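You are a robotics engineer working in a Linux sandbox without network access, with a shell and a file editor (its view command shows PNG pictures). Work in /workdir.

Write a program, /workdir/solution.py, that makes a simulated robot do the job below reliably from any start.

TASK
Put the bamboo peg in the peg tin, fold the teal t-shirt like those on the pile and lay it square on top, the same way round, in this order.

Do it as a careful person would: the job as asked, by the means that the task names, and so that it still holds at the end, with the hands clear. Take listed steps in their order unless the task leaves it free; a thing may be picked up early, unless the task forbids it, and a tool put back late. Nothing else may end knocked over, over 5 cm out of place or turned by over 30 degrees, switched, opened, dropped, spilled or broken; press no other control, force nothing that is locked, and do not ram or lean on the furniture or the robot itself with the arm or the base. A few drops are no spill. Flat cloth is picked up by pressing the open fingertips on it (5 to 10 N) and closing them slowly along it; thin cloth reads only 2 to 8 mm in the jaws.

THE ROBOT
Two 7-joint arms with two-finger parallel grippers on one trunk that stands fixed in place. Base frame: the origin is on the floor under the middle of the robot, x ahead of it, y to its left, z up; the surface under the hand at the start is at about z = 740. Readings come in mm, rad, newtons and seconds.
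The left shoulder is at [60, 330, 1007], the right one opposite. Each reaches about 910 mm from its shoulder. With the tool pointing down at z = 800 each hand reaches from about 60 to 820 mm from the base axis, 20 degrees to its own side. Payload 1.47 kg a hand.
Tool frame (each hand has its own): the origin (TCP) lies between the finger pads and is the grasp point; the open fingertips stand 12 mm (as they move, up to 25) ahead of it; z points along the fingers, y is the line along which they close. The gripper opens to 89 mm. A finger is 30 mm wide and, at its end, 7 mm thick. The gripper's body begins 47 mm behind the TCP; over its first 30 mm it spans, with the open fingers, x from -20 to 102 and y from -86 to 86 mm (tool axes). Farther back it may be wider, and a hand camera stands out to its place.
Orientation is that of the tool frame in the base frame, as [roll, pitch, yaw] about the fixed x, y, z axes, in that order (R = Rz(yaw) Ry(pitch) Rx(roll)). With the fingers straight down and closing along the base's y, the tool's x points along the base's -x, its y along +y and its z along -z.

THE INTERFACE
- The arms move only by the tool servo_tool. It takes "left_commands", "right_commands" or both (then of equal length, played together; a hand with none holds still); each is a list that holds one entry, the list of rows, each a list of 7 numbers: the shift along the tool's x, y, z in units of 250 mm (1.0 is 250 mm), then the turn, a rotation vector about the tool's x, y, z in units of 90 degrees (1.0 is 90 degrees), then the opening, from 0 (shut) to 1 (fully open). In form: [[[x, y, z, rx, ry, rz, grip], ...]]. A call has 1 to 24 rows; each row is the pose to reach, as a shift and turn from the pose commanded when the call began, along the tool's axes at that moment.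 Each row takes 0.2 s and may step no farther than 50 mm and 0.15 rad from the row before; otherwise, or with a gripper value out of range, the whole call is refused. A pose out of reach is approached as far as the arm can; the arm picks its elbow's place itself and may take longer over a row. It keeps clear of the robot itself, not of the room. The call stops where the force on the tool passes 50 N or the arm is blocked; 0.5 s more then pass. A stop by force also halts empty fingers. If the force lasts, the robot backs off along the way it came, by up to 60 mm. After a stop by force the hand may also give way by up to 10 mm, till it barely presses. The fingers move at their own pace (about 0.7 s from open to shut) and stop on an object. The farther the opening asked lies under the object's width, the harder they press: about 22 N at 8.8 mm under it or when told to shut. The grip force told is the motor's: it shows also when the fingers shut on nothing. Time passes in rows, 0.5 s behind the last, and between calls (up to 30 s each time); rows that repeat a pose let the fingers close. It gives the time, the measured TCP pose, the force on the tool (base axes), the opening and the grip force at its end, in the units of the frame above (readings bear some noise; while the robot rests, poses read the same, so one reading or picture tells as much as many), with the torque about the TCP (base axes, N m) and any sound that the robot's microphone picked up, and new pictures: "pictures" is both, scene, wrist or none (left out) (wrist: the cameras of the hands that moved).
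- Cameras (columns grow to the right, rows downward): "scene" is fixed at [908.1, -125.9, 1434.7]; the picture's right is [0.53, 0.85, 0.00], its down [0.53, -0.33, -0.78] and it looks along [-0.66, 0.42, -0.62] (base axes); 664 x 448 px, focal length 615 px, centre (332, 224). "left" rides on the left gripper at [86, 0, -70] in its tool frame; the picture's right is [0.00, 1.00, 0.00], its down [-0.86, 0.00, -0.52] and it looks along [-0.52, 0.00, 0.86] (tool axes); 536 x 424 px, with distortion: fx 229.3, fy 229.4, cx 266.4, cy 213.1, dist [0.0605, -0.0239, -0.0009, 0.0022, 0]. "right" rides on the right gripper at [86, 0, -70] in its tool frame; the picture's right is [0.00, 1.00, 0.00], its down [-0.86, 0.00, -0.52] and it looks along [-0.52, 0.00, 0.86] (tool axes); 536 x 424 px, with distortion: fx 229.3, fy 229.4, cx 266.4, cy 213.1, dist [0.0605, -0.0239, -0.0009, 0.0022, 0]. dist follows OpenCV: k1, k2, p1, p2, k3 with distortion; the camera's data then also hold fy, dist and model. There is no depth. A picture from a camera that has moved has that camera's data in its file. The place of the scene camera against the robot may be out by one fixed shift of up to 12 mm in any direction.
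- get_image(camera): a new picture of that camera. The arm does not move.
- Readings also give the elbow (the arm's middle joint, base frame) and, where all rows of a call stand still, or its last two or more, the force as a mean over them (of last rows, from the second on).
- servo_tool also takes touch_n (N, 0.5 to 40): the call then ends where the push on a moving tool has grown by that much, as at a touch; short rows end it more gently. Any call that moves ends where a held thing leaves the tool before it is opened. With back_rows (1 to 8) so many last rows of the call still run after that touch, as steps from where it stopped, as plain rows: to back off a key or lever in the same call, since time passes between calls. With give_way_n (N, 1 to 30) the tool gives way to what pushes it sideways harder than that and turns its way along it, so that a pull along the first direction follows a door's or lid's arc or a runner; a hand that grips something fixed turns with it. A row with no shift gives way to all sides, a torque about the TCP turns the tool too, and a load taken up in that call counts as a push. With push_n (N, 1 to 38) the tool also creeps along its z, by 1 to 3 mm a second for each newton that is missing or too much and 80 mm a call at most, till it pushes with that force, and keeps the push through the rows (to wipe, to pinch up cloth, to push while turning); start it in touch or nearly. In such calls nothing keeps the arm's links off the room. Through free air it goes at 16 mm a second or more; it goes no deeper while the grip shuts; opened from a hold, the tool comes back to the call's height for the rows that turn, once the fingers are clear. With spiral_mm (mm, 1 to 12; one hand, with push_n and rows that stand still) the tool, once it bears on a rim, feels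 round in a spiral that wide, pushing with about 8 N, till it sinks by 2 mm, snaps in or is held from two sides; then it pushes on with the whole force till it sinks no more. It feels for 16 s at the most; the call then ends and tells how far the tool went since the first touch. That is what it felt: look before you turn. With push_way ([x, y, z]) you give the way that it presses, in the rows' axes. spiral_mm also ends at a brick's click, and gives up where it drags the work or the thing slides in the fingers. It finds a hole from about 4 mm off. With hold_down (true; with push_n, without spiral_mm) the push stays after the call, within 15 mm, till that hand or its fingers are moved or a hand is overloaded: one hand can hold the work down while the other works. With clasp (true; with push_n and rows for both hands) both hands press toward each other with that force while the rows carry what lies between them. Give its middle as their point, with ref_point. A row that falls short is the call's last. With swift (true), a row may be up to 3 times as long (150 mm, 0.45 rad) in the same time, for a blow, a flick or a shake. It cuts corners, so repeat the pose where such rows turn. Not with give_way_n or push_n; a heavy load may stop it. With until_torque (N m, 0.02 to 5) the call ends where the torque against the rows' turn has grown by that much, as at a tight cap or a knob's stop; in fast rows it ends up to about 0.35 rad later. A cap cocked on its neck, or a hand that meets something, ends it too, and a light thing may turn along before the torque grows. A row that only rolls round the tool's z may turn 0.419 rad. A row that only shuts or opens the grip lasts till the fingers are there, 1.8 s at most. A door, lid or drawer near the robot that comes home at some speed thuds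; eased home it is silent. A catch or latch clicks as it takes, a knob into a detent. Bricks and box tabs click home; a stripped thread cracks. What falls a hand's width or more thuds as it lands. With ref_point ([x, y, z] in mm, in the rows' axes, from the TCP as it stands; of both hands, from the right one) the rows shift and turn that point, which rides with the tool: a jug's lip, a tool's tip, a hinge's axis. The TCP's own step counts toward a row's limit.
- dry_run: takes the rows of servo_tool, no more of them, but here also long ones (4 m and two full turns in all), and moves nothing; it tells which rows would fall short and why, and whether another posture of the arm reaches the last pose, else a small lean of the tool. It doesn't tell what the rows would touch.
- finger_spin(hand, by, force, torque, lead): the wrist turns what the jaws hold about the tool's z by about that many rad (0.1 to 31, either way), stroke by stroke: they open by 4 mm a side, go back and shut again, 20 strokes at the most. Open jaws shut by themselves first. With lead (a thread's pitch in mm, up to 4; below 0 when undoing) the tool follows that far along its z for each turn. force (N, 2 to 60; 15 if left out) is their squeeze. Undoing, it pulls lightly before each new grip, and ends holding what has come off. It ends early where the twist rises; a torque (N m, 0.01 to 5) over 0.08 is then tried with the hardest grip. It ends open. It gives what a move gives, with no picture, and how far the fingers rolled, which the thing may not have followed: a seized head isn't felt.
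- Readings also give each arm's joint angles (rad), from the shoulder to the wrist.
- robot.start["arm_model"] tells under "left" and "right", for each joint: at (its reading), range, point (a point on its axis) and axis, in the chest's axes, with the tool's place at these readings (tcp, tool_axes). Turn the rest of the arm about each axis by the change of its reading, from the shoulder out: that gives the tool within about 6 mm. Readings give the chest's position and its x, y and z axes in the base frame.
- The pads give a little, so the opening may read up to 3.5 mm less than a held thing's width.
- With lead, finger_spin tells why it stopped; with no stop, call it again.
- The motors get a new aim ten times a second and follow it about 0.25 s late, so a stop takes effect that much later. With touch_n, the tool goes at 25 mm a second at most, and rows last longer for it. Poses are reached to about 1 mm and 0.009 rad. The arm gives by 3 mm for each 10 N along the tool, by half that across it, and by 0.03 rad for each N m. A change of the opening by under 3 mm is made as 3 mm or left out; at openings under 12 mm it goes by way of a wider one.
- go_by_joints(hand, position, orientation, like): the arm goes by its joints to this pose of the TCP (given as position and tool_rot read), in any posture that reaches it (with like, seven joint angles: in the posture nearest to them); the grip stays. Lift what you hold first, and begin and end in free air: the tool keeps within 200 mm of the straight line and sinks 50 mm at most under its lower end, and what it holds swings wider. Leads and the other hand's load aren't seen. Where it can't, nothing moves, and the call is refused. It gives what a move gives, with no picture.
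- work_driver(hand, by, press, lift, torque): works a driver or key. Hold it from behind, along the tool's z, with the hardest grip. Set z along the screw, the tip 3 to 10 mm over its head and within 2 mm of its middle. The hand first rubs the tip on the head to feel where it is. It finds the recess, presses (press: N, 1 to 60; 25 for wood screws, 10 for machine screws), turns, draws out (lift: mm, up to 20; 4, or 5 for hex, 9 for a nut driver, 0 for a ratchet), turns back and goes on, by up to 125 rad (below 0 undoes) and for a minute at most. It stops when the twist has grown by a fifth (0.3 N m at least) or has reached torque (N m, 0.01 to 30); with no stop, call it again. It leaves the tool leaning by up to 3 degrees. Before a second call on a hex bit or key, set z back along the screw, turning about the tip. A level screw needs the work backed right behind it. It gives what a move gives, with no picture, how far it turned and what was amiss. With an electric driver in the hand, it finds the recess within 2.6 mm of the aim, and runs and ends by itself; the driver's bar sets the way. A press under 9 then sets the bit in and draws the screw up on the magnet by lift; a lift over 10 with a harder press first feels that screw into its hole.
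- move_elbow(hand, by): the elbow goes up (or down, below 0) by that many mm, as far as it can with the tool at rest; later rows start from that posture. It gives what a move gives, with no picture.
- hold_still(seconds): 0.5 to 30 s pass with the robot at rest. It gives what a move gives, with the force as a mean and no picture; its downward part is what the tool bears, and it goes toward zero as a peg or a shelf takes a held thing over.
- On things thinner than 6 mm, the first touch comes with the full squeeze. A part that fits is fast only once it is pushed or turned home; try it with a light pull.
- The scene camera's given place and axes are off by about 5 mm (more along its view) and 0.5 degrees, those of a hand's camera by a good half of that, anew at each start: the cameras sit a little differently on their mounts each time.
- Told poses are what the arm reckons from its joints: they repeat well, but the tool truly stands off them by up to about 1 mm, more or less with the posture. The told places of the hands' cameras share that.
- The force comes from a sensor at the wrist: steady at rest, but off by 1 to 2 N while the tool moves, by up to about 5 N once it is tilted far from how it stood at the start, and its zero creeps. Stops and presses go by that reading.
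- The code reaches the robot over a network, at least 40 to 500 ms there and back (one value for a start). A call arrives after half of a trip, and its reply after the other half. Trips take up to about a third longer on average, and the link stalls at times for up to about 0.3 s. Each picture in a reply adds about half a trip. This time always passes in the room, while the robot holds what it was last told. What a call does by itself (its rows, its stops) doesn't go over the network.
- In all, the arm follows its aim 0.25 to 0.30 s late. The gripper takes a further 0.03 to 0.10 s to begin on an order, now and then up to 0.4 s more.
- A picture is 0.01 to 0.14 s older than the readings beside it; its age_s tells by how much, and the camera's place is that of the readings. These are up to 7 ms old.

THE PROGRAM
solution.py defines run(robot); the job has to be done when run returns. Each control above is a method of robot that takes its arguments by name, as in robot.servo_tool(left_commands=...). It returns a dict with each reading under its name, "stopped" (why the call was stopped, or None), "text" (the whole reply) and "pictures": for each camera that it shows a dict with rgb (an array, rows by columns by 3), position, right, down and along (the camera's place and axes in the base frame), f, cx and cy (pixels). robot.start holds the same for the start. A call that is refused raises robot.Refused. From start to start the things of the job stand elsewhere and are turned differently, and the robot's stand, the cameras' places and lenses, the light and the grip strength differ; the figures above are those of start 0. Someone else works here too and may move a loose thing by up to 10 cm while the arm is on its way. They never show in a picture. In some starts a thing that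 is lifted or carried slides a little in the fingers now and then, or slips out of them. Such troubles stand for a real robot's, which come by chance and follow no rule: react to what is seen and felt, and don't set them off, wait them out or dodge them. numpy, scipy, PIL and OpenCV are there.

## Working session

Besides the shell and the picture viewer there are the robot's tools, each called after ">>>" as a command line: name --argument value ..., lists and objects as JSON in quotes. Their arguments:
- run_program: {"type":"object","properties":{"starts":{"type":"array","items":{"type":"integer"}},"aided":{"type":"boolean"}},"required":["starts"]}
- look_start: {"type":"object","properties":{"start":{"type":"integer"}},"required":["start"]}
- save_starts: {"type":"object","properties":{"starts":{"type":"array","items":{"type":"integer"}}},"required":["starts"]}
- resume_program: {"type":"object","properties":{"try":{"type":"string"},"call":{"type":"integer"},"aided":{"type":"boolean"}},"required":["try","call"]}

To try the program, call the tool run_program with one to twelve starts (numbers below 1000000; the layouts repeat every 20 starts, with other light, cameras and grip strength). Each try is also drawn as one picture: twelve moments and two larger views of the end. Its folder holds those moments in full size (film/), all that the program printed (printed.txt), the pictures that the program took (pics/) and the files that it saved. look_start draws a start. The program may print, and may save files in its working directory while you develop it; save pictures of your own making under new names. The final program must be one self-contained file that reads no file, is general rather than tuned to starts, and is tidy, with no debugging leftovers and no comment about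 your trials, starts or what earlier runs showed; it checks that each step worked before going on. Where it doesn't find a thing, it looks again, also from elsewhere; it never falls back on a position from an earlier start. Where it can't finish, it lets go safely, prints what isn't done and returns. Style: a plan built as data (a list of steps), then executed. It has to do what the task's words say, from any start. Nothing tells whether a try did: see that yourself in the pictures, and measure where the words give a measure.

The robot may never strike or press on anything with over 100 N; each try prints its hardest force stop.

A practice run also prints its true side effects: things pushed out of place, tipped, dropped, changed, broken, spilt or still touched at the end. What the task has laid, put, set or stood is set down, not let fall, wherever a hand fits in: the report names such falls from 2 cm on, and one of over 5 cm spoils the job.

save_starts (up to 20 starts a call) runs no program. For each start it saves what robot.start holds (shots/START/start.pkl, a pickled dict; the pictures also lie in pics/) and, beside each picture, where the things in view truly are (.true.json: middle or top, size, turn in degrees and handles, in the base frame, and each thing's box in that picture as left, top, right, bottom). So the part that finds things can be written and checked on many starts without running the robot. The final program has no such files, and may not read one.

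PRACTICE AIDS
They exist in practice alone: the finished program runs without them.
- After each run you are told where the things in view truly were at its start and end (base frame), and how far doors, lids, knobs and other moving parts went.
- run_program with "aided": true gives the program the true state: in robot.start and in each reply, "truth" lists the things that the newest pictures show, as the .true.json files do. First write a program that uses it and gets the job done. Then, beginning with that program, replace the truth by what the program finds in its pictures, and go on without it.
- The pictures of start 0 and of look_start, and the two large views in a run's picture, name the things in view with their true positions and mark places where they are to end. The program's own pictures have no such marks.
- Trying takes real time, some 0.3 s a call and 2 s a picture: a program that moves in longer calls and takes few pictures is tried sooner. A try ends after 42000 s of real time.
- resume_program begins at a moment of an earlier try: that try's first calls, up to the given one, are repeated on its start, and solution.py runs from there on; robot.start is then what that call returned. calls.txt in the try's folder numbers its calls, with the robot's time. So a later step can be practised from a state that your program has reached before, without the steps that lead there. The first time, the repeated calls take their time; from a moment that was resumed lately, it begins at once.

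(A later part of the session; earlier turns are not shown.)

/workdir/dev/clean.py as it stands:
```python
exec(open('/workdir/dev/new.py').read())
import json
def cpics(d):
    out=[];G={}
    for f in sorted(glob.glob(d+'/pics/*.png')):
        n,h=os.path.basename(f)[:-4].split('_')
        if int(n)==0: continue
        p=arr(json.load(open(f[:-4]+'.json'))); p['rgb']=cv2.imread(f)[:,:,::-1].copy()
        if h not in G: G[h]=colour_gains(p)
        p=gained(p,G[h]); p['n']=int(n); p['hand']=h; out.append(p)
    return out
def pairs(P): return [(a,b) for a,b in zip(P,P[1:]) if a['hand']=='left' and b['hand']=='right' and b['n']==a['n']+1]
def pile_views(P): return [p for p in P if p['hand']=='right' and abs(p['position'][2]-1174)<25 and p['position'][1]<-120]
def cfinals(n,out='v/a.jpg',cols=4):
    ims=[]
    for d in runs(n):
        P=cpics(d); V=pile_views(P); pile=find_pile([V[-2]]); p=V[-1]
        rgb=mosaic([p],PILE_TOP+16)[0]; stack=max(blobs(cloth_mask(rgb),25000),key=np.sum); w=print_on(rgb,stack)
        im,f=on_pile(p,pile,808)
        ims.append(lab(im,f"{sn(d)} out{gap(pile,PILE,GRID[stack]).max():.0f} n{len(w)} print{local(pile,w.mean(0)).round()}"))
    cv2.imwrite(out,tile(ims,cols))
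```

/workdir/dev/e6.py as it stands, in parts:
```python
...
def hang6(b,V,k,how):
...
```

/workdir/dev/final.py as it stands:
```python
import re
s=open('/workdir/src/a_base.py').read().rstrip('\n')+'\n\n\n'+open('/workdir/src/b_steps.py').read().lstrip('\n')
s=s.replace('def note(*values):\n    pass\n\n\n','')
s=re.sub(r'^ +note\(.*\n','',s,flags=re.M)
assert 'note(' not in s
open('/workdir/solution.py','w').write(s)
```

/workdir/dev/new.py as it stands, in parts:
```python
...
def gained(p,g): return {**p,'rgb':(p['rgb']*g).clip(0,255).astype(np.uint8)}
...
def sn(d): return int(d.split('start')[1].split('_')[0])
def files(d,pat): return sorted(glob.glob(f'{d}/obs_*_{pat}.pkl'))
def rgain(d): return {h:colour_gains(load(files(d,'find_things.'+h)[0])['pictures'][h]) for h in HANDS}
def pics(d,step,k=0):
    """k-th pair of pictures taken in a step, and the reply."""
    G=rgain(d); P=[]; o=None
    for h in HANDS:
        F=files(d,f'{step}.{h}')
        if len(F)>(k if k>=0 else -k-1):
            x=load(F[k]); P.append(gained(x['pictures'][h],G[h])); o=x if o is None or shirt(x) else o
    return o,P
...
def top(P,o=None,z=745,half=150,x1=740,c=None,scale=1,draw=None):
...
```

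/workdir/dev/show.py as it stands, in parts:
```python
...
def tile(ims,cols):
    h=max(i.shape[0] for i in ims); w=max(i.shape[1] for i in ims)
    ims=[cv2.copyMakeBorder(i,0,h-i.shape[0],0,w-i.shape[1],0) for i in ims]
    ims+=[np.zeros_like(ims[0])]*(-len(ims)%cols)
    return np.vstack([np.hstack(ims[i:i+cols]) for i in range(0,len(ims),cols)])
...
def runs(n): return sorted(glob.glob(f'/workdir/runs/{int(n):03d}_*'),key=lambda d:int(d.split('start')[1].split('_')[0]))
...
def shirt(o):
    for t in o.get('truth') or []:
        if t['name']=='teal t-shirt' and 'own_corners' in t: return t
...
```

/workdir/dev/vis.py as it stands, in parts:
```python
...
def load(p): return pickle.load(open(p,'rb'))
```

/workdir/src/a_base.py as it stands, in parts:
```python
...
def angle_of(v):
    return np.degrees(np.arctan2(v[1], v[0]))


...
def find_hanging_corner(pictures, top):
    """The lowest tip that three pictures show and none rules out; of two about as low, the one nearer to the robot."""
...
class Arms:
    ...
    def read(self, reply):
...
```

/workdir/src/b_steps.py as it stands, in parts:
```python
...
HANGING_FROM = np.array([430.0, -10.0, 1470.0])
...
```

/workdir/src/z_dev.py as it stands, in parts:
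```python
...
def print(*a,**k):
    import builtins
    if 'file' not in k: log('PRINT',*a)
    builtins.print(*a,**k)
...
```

>>> run_program --starts '[824,844,839,826,831,832,834,854,828,833,838,837]' --aided true

```text
start 824: the program ran to its end; ended at 301 s after 169 calls; force stops 0; side effects: none; picture: runs/020_start824/film.png
truly, at the start (base frame, mm): bamboo peg middle [325.0, 427.0, 748.0], turned 99.0 degrees; peg tin top [441.0, 375.0, 744.0], turned 62.0 degrees; teal t-shirt middle [403.0, 114.0, 772.0], its own corners (two of the hem, then the upper outer ends) [[324.0, 110.0, 741.0], [396.0, 118.0, 741.0], [452.0, 16.0, 741.0], [348.0, 191.0, 741.0]], the middle of its top edge [487.0, 92.0, 745.0], 21% lying open; peg tin middle [441.0, 375.0, 760.0], turned 62.0 degrees; folded teal t-shirt middle [426.0, -201.0, 780.0], turned -77.0 degrees; folded teal t-shirt middle [439.0, -200.0, 759.0], turned -80.0 degrees; shirt board middle [433.0, -203.0, 744.0], turned -78.0 degrees
truly, at the end (base frame, mm): bamboo peg middle [325.0, 427.0, 748.0], turned 99.0 degrees; peg tin top [441.0, 375.0, 744.0], turned 62.0 degrees; teal t-shirt middle [391.0, 92.0, 747.0], its own corners (two of the hem, then the upper outer ends) [[633.0, 232.0, 747.0], [586.0, -70.0, 742.0], [277.0, -106.0, 742.0], [313.0, 297.0, 746.0]], the middle of its top edge [294.0, 110.0, 751.0], 79% lying open; folded teal t-shirt middle [426.0, -201.0, 780.0], turned -77.0 degrees; folded teal t-shirt middle [439.0, -200.0, 759.0], turned -80.0 degrees; peg tin middle [441.0, 375.0, 760.0], turned 62.0 degrees
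Could not forced: forced
Could not find its shoulders: the collar has not come into view
Could not find its outline: the shirt does not lie smooth
Not done: find its outline; forced; fold its right side in; check that fold; fold its left side in; find its hem; fold it in half; find the packet; lay it on the pile; pat it flat; check the pile

start 844: the program ran to its end; ended at 316 s after 177 calls; force stops 0; side effects: none; picture: runs/020_start844/film.png
truly, at the start (base frame, mm): bamboo peg middle [325.0, 427.0, 748.0], turned 99.0 degrees; peg tin top [441.0, 375.0, 744.0], turned 62.0 degrees; teal t-shirt middle [403.0, 114.0, 772.0], its own corners (two of the hem, then the upper outer ends) [[324.0, 110.0, 741.0], [396.0, 118.0, 741.0], [452.0, 16.0, 741.0], [348.0, 191.0, 741.0]], the middle of its top edge [487.0, 92.0, 745.0], 21% lying open; folded teal t-shirt middle [426.0, -201.0, 780.0], turned -77.0 degrees; peg tin middle [441.0, 375.0, 760.0], turned 62.0 degrees; folded teal t-shirt middle [439.0, -200.0, 759.0], turned -80.0 degrees; shirt board middle [433.0, -203.0, 744.0], turned -78.0 degrees
truly, at the end (base frame, mm): bamboo peg middle [325.0, 427.0, 748.0], turned 99.0 degrees; peg tin top [441.0, 375.0, 744.0], turned 62.0 degrees; teal t-shirt middle [405.0, 110.0, 746.0], its own corners (two of the hem, then the upper outer ends) [[606.0, 277.0, 752.0], [636.0, -26.0, 742.0], [324.0, -40.0, 741.0], [290.0, 315.0, 749.0]], the middle of its top edge [261.0, 93.0, 769.0], 83% lying open; folded teal t-shirt middle [426.0, -201.0, 780.0], turned -77.0 degrees; folded teal t-shirt middle [439.0, -200.0, 759.0], turned -80.0 degrees; peg tin middle [441.0, 375.0, 760.0], turned 62.0 degrees
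Could not forced: forced
Could not find its outline: the shirt does not lie open
Could not find its outline: the shirt does not lie smooth
Not done: find its outline; forced; fold its right side in; check that fold; fold its left side in; find its hem; fold it in half; find the packet; lay it on the pile; pat it flat; check the pile

start 839: the program ran to its end; ended at 272 s after 158 calls; force stops 0; side effects: none; picture: runs/020_start839/film.png
truly, at the start (base frame, mm): bamboo peg middle [342.0, 386.0, 748.0], turned -23.0 degrees; peg tin top [470.0, 362.0, 744.0], turned -107.0 degrees; teal t-shirt middle [403.0, 114.0, 772.0], its own corners (two of the hem, then the upper outer ends) [[324.0, 110.0, 741.0], [396.0, 118.0, 741.0], [452.0, 16.0, 741.0], [348.0, 191.0, 741.0]], the middle of its top edge [487.0, 92.0, 745.0], 21% lying open; folded teal t-shirt middle [412.0, -203.0, 780.0], turned -104.0 degrees; folded teal t-shirt middle [419.0, -214.0, 759.0], turned -107.0 degrees; shirt board middle [417.0, -208.0, 744.0], turned -106.0 degrees; peg tin middle [470.0, 362.0, 760.0], turned -107.0 degrees
truly, at the end (base frame, mm): bamboo peg middle [342.0, 386.0, 748.0], turned -23.0 degrees; peg tin top [470.0, 362.0, 744.0], turned -107.0 degrees; teal t-shirt middle [410.0, 125.0, 752.0], its own corners (two of the hem, then the upper outer ends) [[570.0, 217.0, 742.0], [558.0, 20.0, 742.0], [496.0, 205.0, 748.0], [351.0, 137.0, 772.0]], the middle of its top edge [247.0, 182.0, 742.0], 43% lying open; folded teal t-shirt middle [412.0, -203.0, 780.0], turned -104.0 degrees; folded teal t-shirt middle [419.0, -214.0, 759.0], turned -107.0 degrees; peg tin middle [470.0, 362.0, 760.0], turned -107.0 degrees
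Could not forced: forced
Could not find its shoulders: the collar has not come into view
Could not spread the shirt: it has not fallen open yet
Not done: spread the shirt; find its shoulders; lay it on its face; find its outline; forced; fold its right side in; check that fold; fold its left side in; find its hem; fold it in half; find the packet; lay it on the pile; pat it flat; check the pile

start 826: the program ran to its end; ended at 325 s after 168 calls; force stops 0; side effects: none; picture: runs/020_start826/film.png
truly, at the start (base frame, mm): bamboo peg middle [323.0, 403.0, 748.0], turned -102.0 degrees; peg tin top [452.0, 324.0, 744.0], turned 63.0 degrees; teal t-shirt middle [403.0, 64.0, 772.0], its own corners (two of the hem, then the upper outer ends) [[324.0, 60.0, 741.0], [396.0, 68.0, 741.0], [452.0, -34.0, 741.0], [348.0, 141.0, 741.0]], the middle of its top edge [487.0, 42.0, 745.0], 21% lying open; peg tin middle [452.0, 324.0, 760.0], turned 63.0 degrees
truly, at the end (base frame, mm): bamboo peg middle [323.0, 403.0, 748.0], turned -102.0 degrees; peg tin top [452.0, 324.0, 744.0], turned 63.0 degrees; teal t-shirt middle [282.0, 39.0, 750.0], its own corners (two of the hem, then the upper outer ends) [[391.0, -29.0, 743.0], [204.0, -215.0, 758.0], [325.0, 21.0, 741.0], [268.0, 279.0, 743.0]], the middle of its top edge [332.0, 181.0, 754.0], 40% lying open; folded teal t-shirt middle [361.0, -297.0, 780.0], turned -71.0 degrees; peg tin middle [452.0, 324.0, 760.0], turned 63.0 degrees
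Could not forced: forced
Could not forced: forced
Could not find its shoulders: the collar has not come into view
Not done: find its shoulders; lay it on its face; find its outline; forced; fold its right side in; check that fold; fold its left side in; find its hem; fold it in half; find the packet; lay it on the pile; pat it flat; check the pile

start 831: the program ran to its end; ended at 270 s after 125 calls; force stops 0; side effects: none; picture: runs/020_start831/film.png
truly, at the start (base frame, mm): bamboo peg middle [326.0, 371.0, 748.0], turned 24.0 degrees; peg tin top [508.0, 447.0, 744.0], turned -63.0 degrees; teal t-shirt middle [403.0, 114.0, 772.0], its own corners (two of the hem, then the upper outer ends) [[324.0, 110.0, 741.0], [396.0, 118.0, 741.0], [452.0, 16.0, 741.0], [348.0, 191.0, 741.0]], the middle of its top edge [487.0, 92.0, 745.0], 21% lying open; peg tin middle [508.0, 447.0, 760.0], turned -63.0 degrees; folded teal t-shirt middle [408.0, -181.0, 780.0], turned -62.0 degrees; folded teal t-shirt middle [420.0, -187.0, 759.0], turned -65.0 degrees; shirt board middle [415.0, -181.0, 744.0], turned -64.0 degrees
truly, at the end (base frame, mm): bamboo peg middle [324.0, 366.0, 748.0], turned 33.0 degrees; peg tin top [508.0, 447.0, 744.0], turned -63.0 degrees; teal t-shirt middle [426.0, 170.0, 746.0], its own corners (two of the hem, then the upper outer ends) [[629.0, 338.0, 742.0], [650.0, 36.0, 748.0], [364.0, 1.0, 749.0], [321.0, 329.0, 741.0]], the middle of its top edge [250.0, 140.0, 751.0], 84% lying open
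Could not forced: forced

start 832: the program ran to its end; ended at 299 s after 168 calls; force stops 0; side effects: none; picture: runs/020_start832/film.png
truly, at the start (base frame, mm): bamboo peg middle [333.0, 456.0, 748.0], turned -140.0 degrees; peg tin top [495.0, 388.0, 744.0], turned -91.0 degrees; teal t-shirt middle [403.0, 114.0, 772.0], its own corners (two of the hem, then the upper outer ends) [[324.0, 110.0, 741.0], [396.0, 118.0, 741.0], [452.0, 16.0, 741.0], [348.0, 191.0, 741.0]], the middle of its top edge [487.0, 92.0, 745.0], 21% lying open; peg tin middle [495.0, 388.0, 760.0], turned -91.0 degrees; folded teal t-shirt middle [378.0, -201.0, 780.0], turned -84.0 degrees; folded teal t-shirt middle [392.0, -204.0, 759.0], turned -86.0 degrees; shirt board middle [385.0, -204.0, 744.0], turned -85.0 degrees
truly, at the end (base frame, mm): bamboo peg middle [333.0, 456.0, 748.0], turned -140.0 degrees; peg tin top [495.0, 388.0, 744.0], turned -91.0 degrees; teal t-shirt middle [286.0, 165.0, 754.0], its own corners (two of the hem, then the upper outer ends) [[400.0, 81.0, 742.0], [194.0, -58.0, 776.0], [352.0, 148.0, 764.0], [330.0, 399.0, 747.0]], the middle of its top edge [321.0, 301.0, 765.0], 38% lying open; folded teal t-shirt middle [378.0, -201.0, 780.0], turned -84.0 degrees; folded teal t-shirt middle [392.0, -204.0, 759.0], turned -86.0 degrees; peg tin middle [495.0, 388.0, 760.0], turned -91.0 degrees
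Could not forced: forced
Could not forced: forced
Could not find its shoulders: the collar has not come into view
Not done: find its shoulders; lay it on its face; find its outline; forced; fold its right side in; check that fold; fold its left side in; find its hem; fold it in half; find the packet; lay it on the pile; pat it flat; check the pile

start 834: the program ran to its end; ended at 359 s after 170 calls; force stops 0; side effects: none; picture: runs/020_start834/film.png
truly, at the start (base frame, mm): bamboo peg middle [333.0, 372.0, 748.0], turned -55.0 degrees; peg tin top [473.0, 401.0, 744.0], turned -87.0 degrees; teal t-shirt middle [403.0, 114.0, 772.0], its own corners (two of the hem, then the upper outer ends) [[324.0, 110.0, 741.0], [396.0, 118.0, 741.0], [452.0, 16.0, 741.0], [348.0, 191.0, 741.0]], the middle of its top edge [487.0, 92.0, 745.0], 21% lying open; peg tin middle [473.0, 401.0, 760.0], turned -87.0 degrees; folded teal t-shirt middle [436.0, -206.0, 780.0], turned -67.0 degrees; folded teal t-shirt middle [448.0, -210.0, 759.0], turned -69.0 degrees; shirt board middle [443.0, -207.0, 744.0], turned -68.0 degrees
truly, at the end (base frame, mm): bamboo peg middle [313.0, 348.0, 747.0], turned -14.0 degrees; peg tin top [473.0, 401.0, 744.0], turned -87.0 degrees; teal t-shirt middle [348.0, 114.0, 745.0], its own corners (two of the hem, then the upper outer ends) [[430.0, 85.0, 754.0], [269.0, -129.0, 767.0], [548.0, 15.0, 749.0], [223.0, 360.0, 742.0]], the middle of its top edge [453.0, 245.0, 742.0], 67% lying open; folded teal t-shirt middle [436.0, -206.0, 780.0], turned -67.0 degrees; folded teal t-shirt middle [448.0, -210.0, 759.0], turned -69.0 degrees; peg tin middle [473.0, 401.0, 760.0], turned -87.0 degrees
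Could not forced: forced
Could not forced: forced
Could not lay it on its face: the fingers have shut on nothing
Not done: lay it on its face; find its outline; forced; fold its right side in; check that fold; fold its left side in; find its hem; fold it in half; find the packet; lay it on the pile; pat it flat; check the pile

start 854: the program ran to its end; ended at 349 s after 171 calls; force stops 0; side effects: none; picture: runs/020_start854/film.png
truly, at the start (base frame, mm): bamboo peg middle [333.0, 372.0, 748.0], turned -55.0 degrees; peg tin top [473.0, 401.0, 744.0], turned -87.0 degrees; teal t-shirt middle [403.0, 114.0, 772.0], its own corners (two of the hem, then the upper outer ends) [[324.0, 110.0, 741.0], [396.0, 118.0, 741.0], [452.0, 16.0, 741.0], [348.0, 191.0, 741.0]], the middle of its top edge [487.0, 92.0, 745.0], 21% lying open; peg tin middle [473.0, 401.0, 760.0], turned -87.0 degrees; folded teal t-shirt middle [436.0, -206.0, 780.0], turned -67.0 degrees; folded teal t-shirt middle [448.0, -210.0, 759.0], turned -69.0 degrees
truly, at the end (base frame, mm): bamboo peg middle [333.0, 372.0, 748.0], turned -55.0 degrees; peg tin top [473.0, 401.0, 744.0], turned -87.0 degrees; teal t-shirt middle [425.0, 112.0, 746.0], its own corners (two of the hem, then the upper outer ends) [[638.0, 264.0, 742.0], [646.0, -36.0, 742.0], [377.0, -38.0, 746.0], [355.0, 305.0, 747.0]], the middle of its top edge [241.0, 101.0, 749.0], 83% lying open
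Could not forced: forced
Could not forced: forced

start 828: the program ran to its end; ended at 310 s after 173 calls; force stops 0; side effects: none; picture: runs/020_start828/film.png
truly, at the start (base frame, mm): bamboo peg middle [325.0, 281.0, 748.0], turned -90.0 degrees; peg tin top [466.0, 277.0, 744.0], turned -86.0 degrees; teal t-shirt middle [403.0, 14.0, 772.0], its own corners (two of the hem, then the upper outer ends) [[324.0, 10.0, 741.0], [396.0, 18.0, 741.0], [452.0, -84.0, 741.0], [348.0, 91.0, 741.0]], the middle of its top edge [487.0, -8.0, 745.0], 21% lying open; peg tin middle [466.0, 277.0, 760.0], turned -86.0 degrees
truly, at the end (base frame, mm): bamboo peg middle [325.0, 281.0, 748.0], turned -90.0 degrees; peg tin top [466.0, 277.0, 744.0], turned -86.0 degrees; teal t-shirt middle [433.0, 6.0, 745.0], its own corners (two of the hem, then the upper outer ends) [[658.0, 137.0, 743.0], [652.0, -153.0, 742.0], [351.0, -141.0, 747.0], [363.0, 221.0, 754.0]], the middle of its top edge [245.0, 17.0, 742.0], 88% lying open
Could not forced: forced
Could not forced: forced

start 833: the program ran to its end; ended at 304 s after 172 calls; force stops 0; side effects: none; picture: runs/020_start833/film.png
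truly, at the start (base frame, mm): bamboo peg middle [320.0, 298.0, 748.0], turned 102.0 degrees; peg tin top [433.0, 271.0, 744.0], turned 84.0 degrees; teal t-shirt middle [403.0, 14.0, 772.0], its own corners (two of the hem, then the upper outer ends) [[324.0, 10.0, 741.0], [396.0, 18.0, 741.0], [452.0, -84.0, 741.0], [348.0, 91.0, 741.0]], the middle of its top edge [487.0, -8.0, 745.0], 21% lying open; peg tin middle [433.0, 271.0, 760.0], turned 84.0 degrees; folded teal t-shirt middle [371.0, -414.0, 780.0], turned -62.0 degrees
truly, at the end (base frame, mm): bamboo peg middle [320.0, 298.0, 748.0], turned 102.0 degrees; peg tin top [433.0, 271.0, 744.0], turned 84.0 degrees; teal t-shirt middle [442.0, -22.0, 745.0], its own corners (two of the hem, then the upper outer ends) [[666.0, 118.0, 742.0], [637.0, -175.0, 741.0], [366.0, -192.0, 748.0], [342.0, 172.0, 741.0]], the middle of its top edge [270.0, -13.0, 744.0], 87% lying open
Could not forced: forced
Could not forced: forced

start 838: the program ran to its end; ended at 339 s after 173 calls; force stops 0; side effects: none; picture: runs/020_start838/film.png
truly, at the start (base frame, mm): bamboo peg middle [333.0, 357.0, 748.0], turned 16.0 degrees; peg tin top [471.0, 378.0, 744.0], turned -91.0 degrees; teal t-shirt middle [403.0, 64.0, 772.0], its own corners (two of the hem, then the upper outer ends) [[324.0, 60.0, 741.0], [396.0, 68.0, 741.0], [452.0, -34.0, 741.0], [348.0, 141.0, 741.0]], the middle of its top edge [487.0, 42.0, 745.0], 21% lying open; peg tin middle [471.0, 378.0, 760.0], turned -91.0 degrees
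truly, at the end (base frame, mm): bamboo peg middle [333.0, 357.0, 748.0], turned 16.0 degrees; peg tin top [471.0, 378.0, 744.0], turned -91.0 degrees; teal t-shirt middle [436.0, -14.0, 745.0], its own corners (two of the hem, then the upper outer ends) [[667.0, 117.0, 742.0], [641.0, -185.0, 748.0], [348.0, -157.0, 741.0], [339.0, 198.0, 744.0]], the middle of its top edge [248.0, 4.0, 742.0], 87% lying open
Could not forced: forced
Could not forced: forced

start 837: the program ran to its end; ended at 272 s after 127 calls; force stops 0; side effects: none; picture: runs/020_start837/film.png
truly, at the start (base frame, mm): bamboo peg middle [340.0, 395.0, 748.0], turned -92.0 degrees; peg tin top [451.0, 374.0, 744.0], turned 14.0 degrees; teal t-shirt middle [403.0, 114.0, 772.0], its own corners (two of the hem, then the upper outer ends) [[324.0, 110.0, 741.0], [396.0, 118.0, 741.0], [452.0, 16.0, 741.0], [348.0, 191.0, 741.0]], the middle of its top edge [487.0, 92.0, 745.0], 21% lying open; peg tin middle [451.0, 374.0, 760.0], turned 14.0 degrees
truly, at the end (base frame, mm): bamboo peg middle [340.0, 395.0, 748.0], turned -92.0 degrees; peg tin top [451.0, 374.0, 744.0], turned 14.0 degrees; teal t-shirt middle [437.0, 4.0, 745.0], its own corners (two of the hem, then the upper outer ends) [[666.0, 139.0, 742.0], [645.0, -157.0, 742.0], [373.0, -182.0, 747.0], [367.0, 206.0, 741.0]], the middle of its top edge [249.0, 14.0, 742.0], 89% lying open
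Could not find its outline: the shirt does not lie smooth
```

```bash
cd /workdir; python3 dev/final.py; python3 - <<'E'
exec(open('dev/clean.py').read())
ims=[]
for d in runs(20):
    for k in range(3):
        for st in ('find_shoulders','find_outline'):
            F=files(d,st+'.right')
            o,P=pics(d,st,k) if len(F)>k else (None,[])
            ims.append(lab(top(P,o,half=160,x1=700,scale=0.52) if P else np.zeros((40,90,3),'u1'),f'{sn(d)} {st[5:9]}{k}'))
cv2.imwrite('v/a.jpg',tile(ims,12))
E
```

```text
(no output)
```

View /workdir/v/a.jpg

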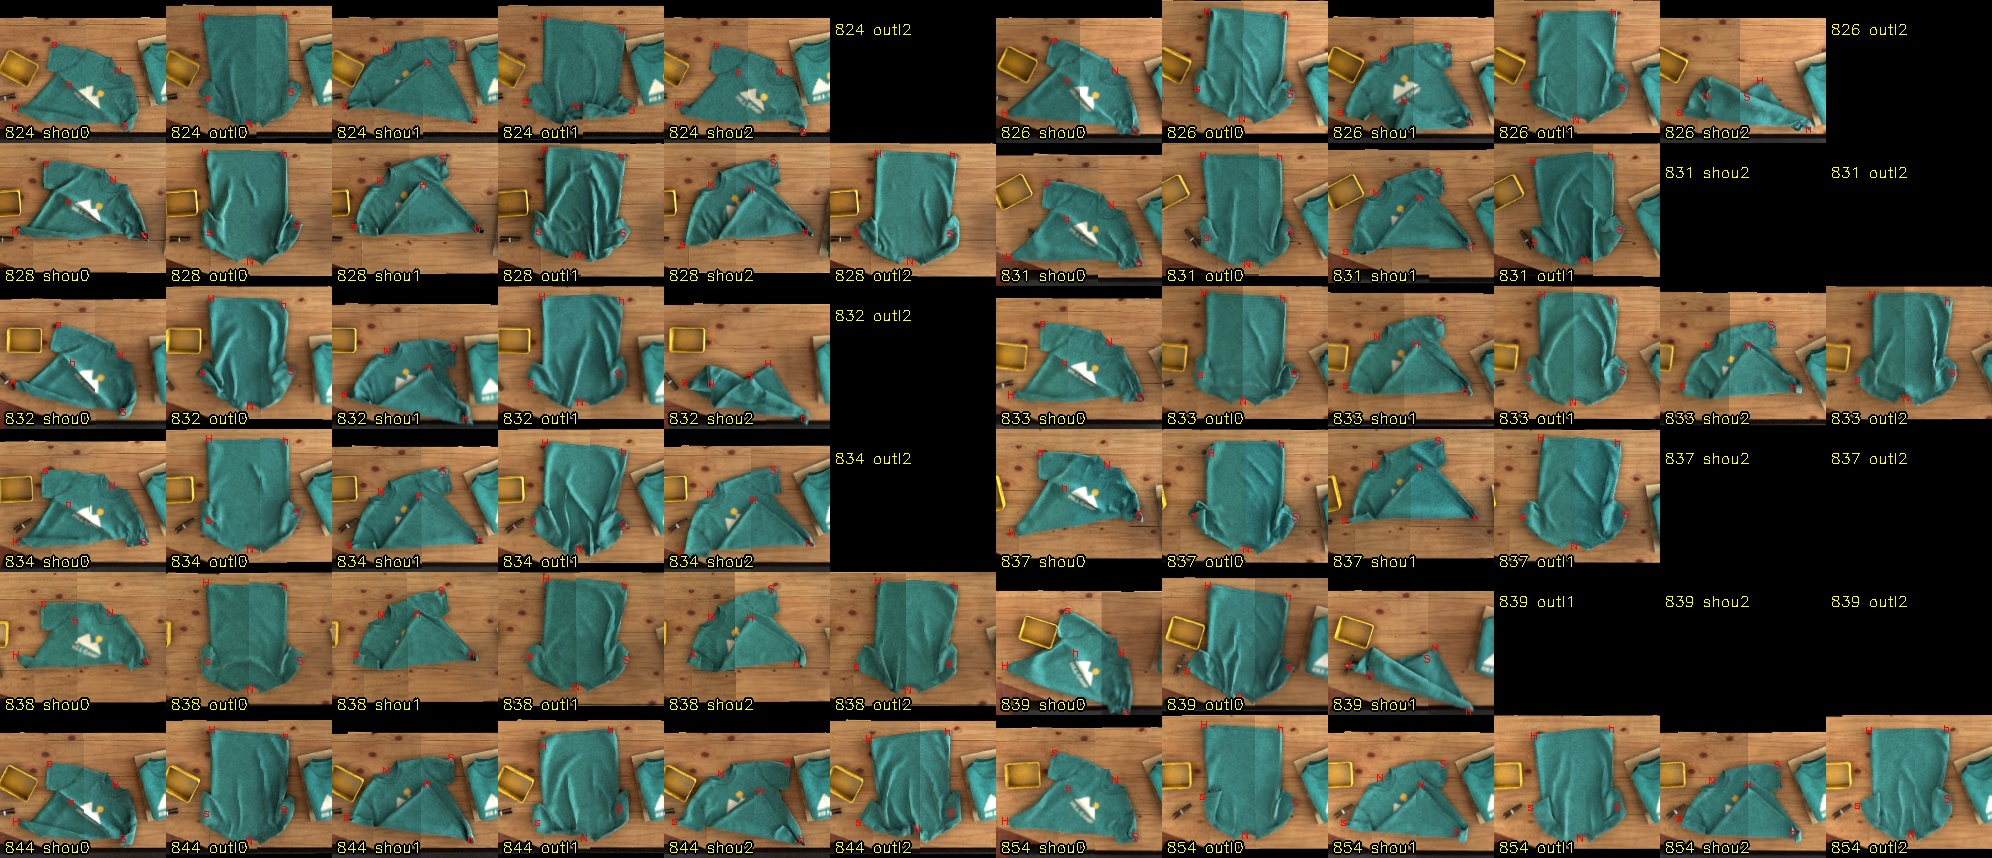

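```bash
cd /workdir; cat > dev/hang8.py <<'E'
exec(open('dev/clean.py').read())
import pickle
S=[]
for d in runs(20):
    g=rgain(d)['left']
    for st in ('survey_hang','catch_hanging_corner'):
        F=files(d,st+'.left')
        for i in range(0,len(F)-5,6):
            O=[load(f) for f in F[i:i+6]]; t=[shirt(o) for o in O if shirt(o)]
            if t: S.append(dict(n=sn(d),st=st[0],i=i//6,P=[gained(o['pictures']['left'],g) for o in O],C=np.array(t[-1]['own_corners']+[t[-1]['neck']])))
pickle.dump(S,open('/tmp/hang6.pkl','wb'))
for s in S:
    C=s['C']; c=find_hanging_corner(s['P'],HANGING_FROM); d=None if c is None else np.linalg.norm(C[:4]-c,axis=1)
    held='HhSs'[C[:4,2].argmax()]
    print(s['n'],s['st'],s['i'],'held',held,'twist',round(angle_of(C[3]-C[0])) if held=='S' else '', 'None' if c is None else ('HhSs'[d.argmin()],(c-C[d.argmin()]).round(),c.round()))
E
python3 dev/hang8.py; grep -h "note outline\|PRINT\|collar" runs/020_start837/log.txt runs/020_start844/log.txt runs/020_start824/log.txt | cut -c1-120; grep -h "note outline" runs/020*/log.txt
```

```text
824 s 0 held S twist -8 ('H', array([-1.,  2.,  3.]), array([390.,   5., 985.]))
824 s 1 held S twist -50 ('H', array([-4.,  5.,  2.]), array([407.,  29., 983.]))
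824 c 0 held S twist -14 ('H', array([-2.,  5.,  3.]), array([394.,  12., 985.]))
824 c 1 held h twist  ('s', array([-2., 13.,  3.]), array([343.,  39., 984.]))
824 c 2 held S twist -45 ('H', array([-3.,  2.,  3.]), array([405., -27., 976.]))
826 s 0 held S twist -12 ('H', array([ 5.,  4., -1.]), array([361.,  15., 986.]))
826 s 1 held S twist -52 ('H', array([ 5.,  1., -2.]), array([391.,  54., 986.]))
826 c 0 held S twist -15 ('H', array([ 5.,  4., -2.]), array([363.,  19., 986.]))
826 c 1 held h twist  ('s', array([-3.,  6., -1.]), array([377., -43., 976.]))
826 c 2 held h twist  ('s', array([ 3.,  3., -0.]), array([398., -49., 966.]))
828 s 0 held S twist -23 ('H', array([ 3., -0., -1.]), array([368.,  27., 984.]))
828 s 1 held S twist -65 ('H', array([ 5.,  4., -2.]), array([410.,  65., 984.]))
828 c 0 held S twist -28 ('H', array([ 4.,  2., -1.]), array([372.,  34., 985.]))
828 c 1 held h twist  ('s', array([-1., -5., -2.]), array([353., -34., 982.]))
828 c 2 held h twist  ('s', array([ 1., -7., -1.]), array([351., -64., 968.]))
831 s 0 held S twist 14 ('H', array([ 3., -1.,  0.]), array([386., -30., 991.]))
831 s 1 held S twist -29 ('H', array([ 2., -3.,  1.]), array([383.,   4., 992.]))
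831 c 0 held S twist 11 ('H', array([ 3., -1.,  1.]), array([386., -30., 992.]))
831 c 1 held h twist  ('s', array([-3., -8., -3.]), array([371., -43., 983.]))
832 s 0 held S twist -53 ('H', array([-1., -5.,  8.]), array([419.,  34., 994.]))
832 s 1 held S twist -91 ('H', array([-0., -2.,  5.]), array([452.,  32., 991.]))
832 c 0 held S twist -52 ('H', array([-3.,  3.,  8.]), array([416.,  42., 994.]))
832 c 1 held h twist  ('s', array([ 3., 15.,  6.]), array([387., -63., 995.]))
832 c 2 held h twist  ('s', array([-7.,  3.,  6.]), array([392., -69., 979.]))
833 s 0 held S twist -15 ('H', array([3., 6., 2.]), array([377.,  21., 991.]))
833 s 1 held S twist -53 ('H', array([2., 5., 2.]), array([403.,  50., 990.]))
833 c 0 held S twist -18 ('H', array([4., 6., 3.]), array([381.,  24., 991.]))
833 c 1 held h twist  ('s', array([-2.,  8.,  1.]), array([355., -41., 984.]))
833 c 2 held h twist  ('s', array([-2.,  7.,  2.]), array([355.,   1., 983.]))
834 s 0 held S twist -47 ('H', array([0., 6., 2.]), array([388.,  56., 983.]))
834 s 1 held S twist -84 ('H', array([0., 4., 1.]), array([432.,  67., 982.]))
834 c 0 held S twist -48 ('H', array([1., 6., 2.]), array([391.,  55., 983.]))
834 c 1 held h twist  ('s', array([-6.,  9.,  2.]), array([371., -18., 975.]))
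834 c 2 held h twist  ('s', array([-0.,  6.,  3.]), array([388., -68., 965.]))
837 s 0 held S twist -27 ('H', array([ 2., -9.,  5.]), array([369.,  14., 992.]))
837 s 1 held S twist -68 ('H', array([  1., -10.,   5.]), array([405.,  46., 992.]))
837 c 0 held S twist -30 ('H', array([ 2., -9.,  5.]), array([373.,  18., 992.]))
837 c 1 held h twist  ('s', array([0., 2., 4.]), array([392., -57., 975.]))
838 s 0 held S twist 85 ('H', array([-3., -6.,  7.]), array([413., -91., 991.]))
838 s 1 held S twist 54 ('H', array([-3., -3.,  7.]), array([374., -68., 991.]))
838 c 0 held S twist 88 ('H', array([-4., -3.,  7.]), array([413., -89., 992.]))
838 c 1 held h twist  ('s', array([-2., -6.,  3.]), array([423.,  56., 989.]))
838 c 2 held h twist  ('s', array([ 4., -4.,  7.]), array([377., -26., 978.]))
839 s 0 held S twist -33 ('H', array([ 2., -3.,  4.]), array([374.,  32., 992.]))
839 s 1 held S twist -68 ('H', array([ 0., -1.,  4.]), array([406.,  60., 992.]))
839 c 0 held S twist -32 ('H', array([ 1., -3.,  5.]), array([371.,  31., 993.]))
839 c 1 held h twist  ('s', array([-4.,  5.,  4.]), array([417., -62., 972.]))
839 c 2 held H twist  ('s', array([ 12., -56., -34.]), array([ 391.,   -3., 1102.]))
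844 s 0 held S twist -2 ('H', array([4., 4., 4.]), array([406.,   5., 983.]))
844 s 1 held S twist -47 ('H', array([4., 2., 3.]), array([425.,  13., 981.]))
844 c 0 held S twist -9 ('H', array([3., 1., 3.]), array([416.,   1., 983.]))
844 c 1 held h twist  ('s', array([-8., -2., -0.]), array([375., -58., 977.]))
844 c 2 held h twist  ('s', array([-3.,  7., -0.]), array([401., -62., 973.]))
854 s 0 held S twist -5 ('H', array([6., 3., 6.]), array([387.,  -4., 995.]))
854 s 1 held S twist -45 ('H', array([4., 0., 8.]), array([398.,  24., 997.]))
854 c 0 held S twist -6 ('H', array([4., 1., 6.]), array([385.,  -4., 996.]))
854 c 1 held h twist  ('s', array([7., 2., 4.]), array([372., -53., 988.]))
854 c 2 held h twist  ('s', array([7., 1., 3.]), array([371., -44., 978.]))
      collar [570.7 -74.6 151.5]
      collar [227.6   9.6  -1.7]
      note outline 295.0 [408.5 125.8 406.7 146.9]
PRINT Could not find its outline: the shirt does not lie smooth
      collar None
      collar [567.  189.6 222.6]
      collar [238.4  14.   -0. ]
      note outline 302.2 [416.4 144.8 412.8 148.5]
      collar [439.1  -8.5 141.1]
      collar [207.2 112.1  -0.8]
      note outline 297.5 [429.2 148.3 408.7 142.8]
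PRINT Could not forced: forced
      collar None
      collar [495.1 215.5 211.4]
      collar None
PRINT Could not find its outline: the shirt does not lie open
      collar None
      collar [484.1 206.8 208.2]
      collar [223.6 115.5 -10. ]
      note outline 297.0 [381.2 154.3 410.  149.1]
PRINT Could not find its outline: the shirt does not lie smooth
PRINT Not done: find its outline; forced; fold its right side in; check that fold; fold its left side in; find its hem; 
      collar [434.5  -6.1 137.2]
      collar [216.2 103.1  -2.5]
      note outline 300.5 [429.1 149.5 405.6 151. ]
PRINT Could not forced: forced
      collar None
      collar None
PRINT Could not find its shoulders: the collar has not come into view
      collar [428.4 -47.  136.6]
      collar [236.4 109.2   3.5]
      note outline 298.0 [377.7 155.7 363.7 143.5]
PRINT Could not find its outline: the shirt does not lie smooth
PRINT Not done: find its outline; forced; fold its right side in; check that fold; fold its left side in; find its hem; 
      note outline 300.5 [429.1 149.5 405.6 151. ]
      note outline 298.0 [377.7 155.7 363.7 143.5]
      note outline 298.8 [421.  149.1 405.6 147.8]
      note outline 298.0 [415.5 135.8 410.9 155.8]
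      note outline 299.8 [426.4 154.8 413.5 147.7]
      note outline 299.0 [415.1 150.7 404.7 150.3]
      note outline 301.8 [419.8 144.9 420.  153.2]
      note outline 299.8 [426.2 146.9 403.8 146. ]
      note outline 302.0 [409.2 144.8 401.2 151. ]
      note outline 297.0 [424.6 145.5 398.8 140. ]
      note outline 302.5 [416.3 152.2 412.1 144.4]
      note outline 304.2 [419.3 153.5 402.8 145.6]
      note outline 297.8 [417.5 146.9 412.4 138. ]
      note outline 297.2 [409.3 149.1 410.1 146.9]
      note outline 297.5 [430.4 149.8 417.4 145.3]
      note outline 302.8 [418.1 146.5 398.8 154.4]
      note outline 295.0 [408.5 125.8 406.7 146.9]
      note outline 302.2 [416.4 144.8 412.8 148.5]
      note outline 297.5 [410.1 150.3 390.9 147. ]
      note outline 303.0 [401.9 151.9 406.1 147.8]
      note outline 302.5 [406.9 148.6 411.4 146.2]
      note outline 304.4 [426.8 149.9 403.3 150.9]
      note outline 297.5 [429.2 148.3 408.7 142.8]
      note outline 297.0 [381.2 154.3 410.  149.1]
      note outline 296.2 [429.3 143.5 410.6 145.7]
      note outline 298.8 [414.2 141.7 417.2 152.1]
      note outline 299.0 [414.4 142.4 414.8 151.4]
```

```bash
cd /workdir && ls && ls runs | tail -5 && wc -l solution.py src/a_base.py src/b_steps.py && grep -n "385" src/*.py | grep -v bak | head
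```

```text
dev
lst.py
mont.py
pics
runs
shots
solution.py
src
start0
v
020_start837
020_start838
020_start839
020_start844
020_start854
  1135 solution.py
   618 src/a_base.py
   525 src/b_steps.py
  2278 total
src/b_steps.py:298:                 ((435, hanging + 10, 32), (385, hanging - 25, 28), (300, hanging - 85, 24), (170, 200, 18), (70, 85, 12), (0, 10, 8))])
src/b_steps.py:319:    if np.mean(left - right) < 278 or (corners < (385, 130)).any():
src/sol019.py:898:                 ((435, hanging + 10, 32), (385, hanging - 25, 28), (300, hanging - 85, 24), (170, 200, 18), (70, 85, 12), (0, 10, 8))])
src/sol019.py:918:    if np.mean(left - right) < 278 or (corners < (385, 130)).any():
src/t_dry.py:1:PILES={0: [388.0, -375.0, -23.0], 1: [383.0, -442.0, -2.0], 2: [385.0, -335.0, 24.0], 3: [440.0, -482.0, -24.0], 4: [426.0, -201.0, 13.0], 5: [441.0, -375.0, 28.0], 6: [361.0, -297.0, 19.0], 7: [376.0, -360.0, 27.0], 8: [373.0, -457.0, -10.0], 9: [373.0, -366.0, 16.0], 10: [372.0, -389.0, 11.0], 11: [408.0, -181.0, 28.0], 12: [378.0, -201.0, 6.0], 13: [371.0, -414.0, 28.0], 14: [436.0, -206.0, 23.0], 15: [369.0, -450.0, -18.0], 16: [405.0, -344.0, -21.0], 17: [358.0, -377.0, 9.0], 19: [412.0, -203.0, -14.0]}
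```

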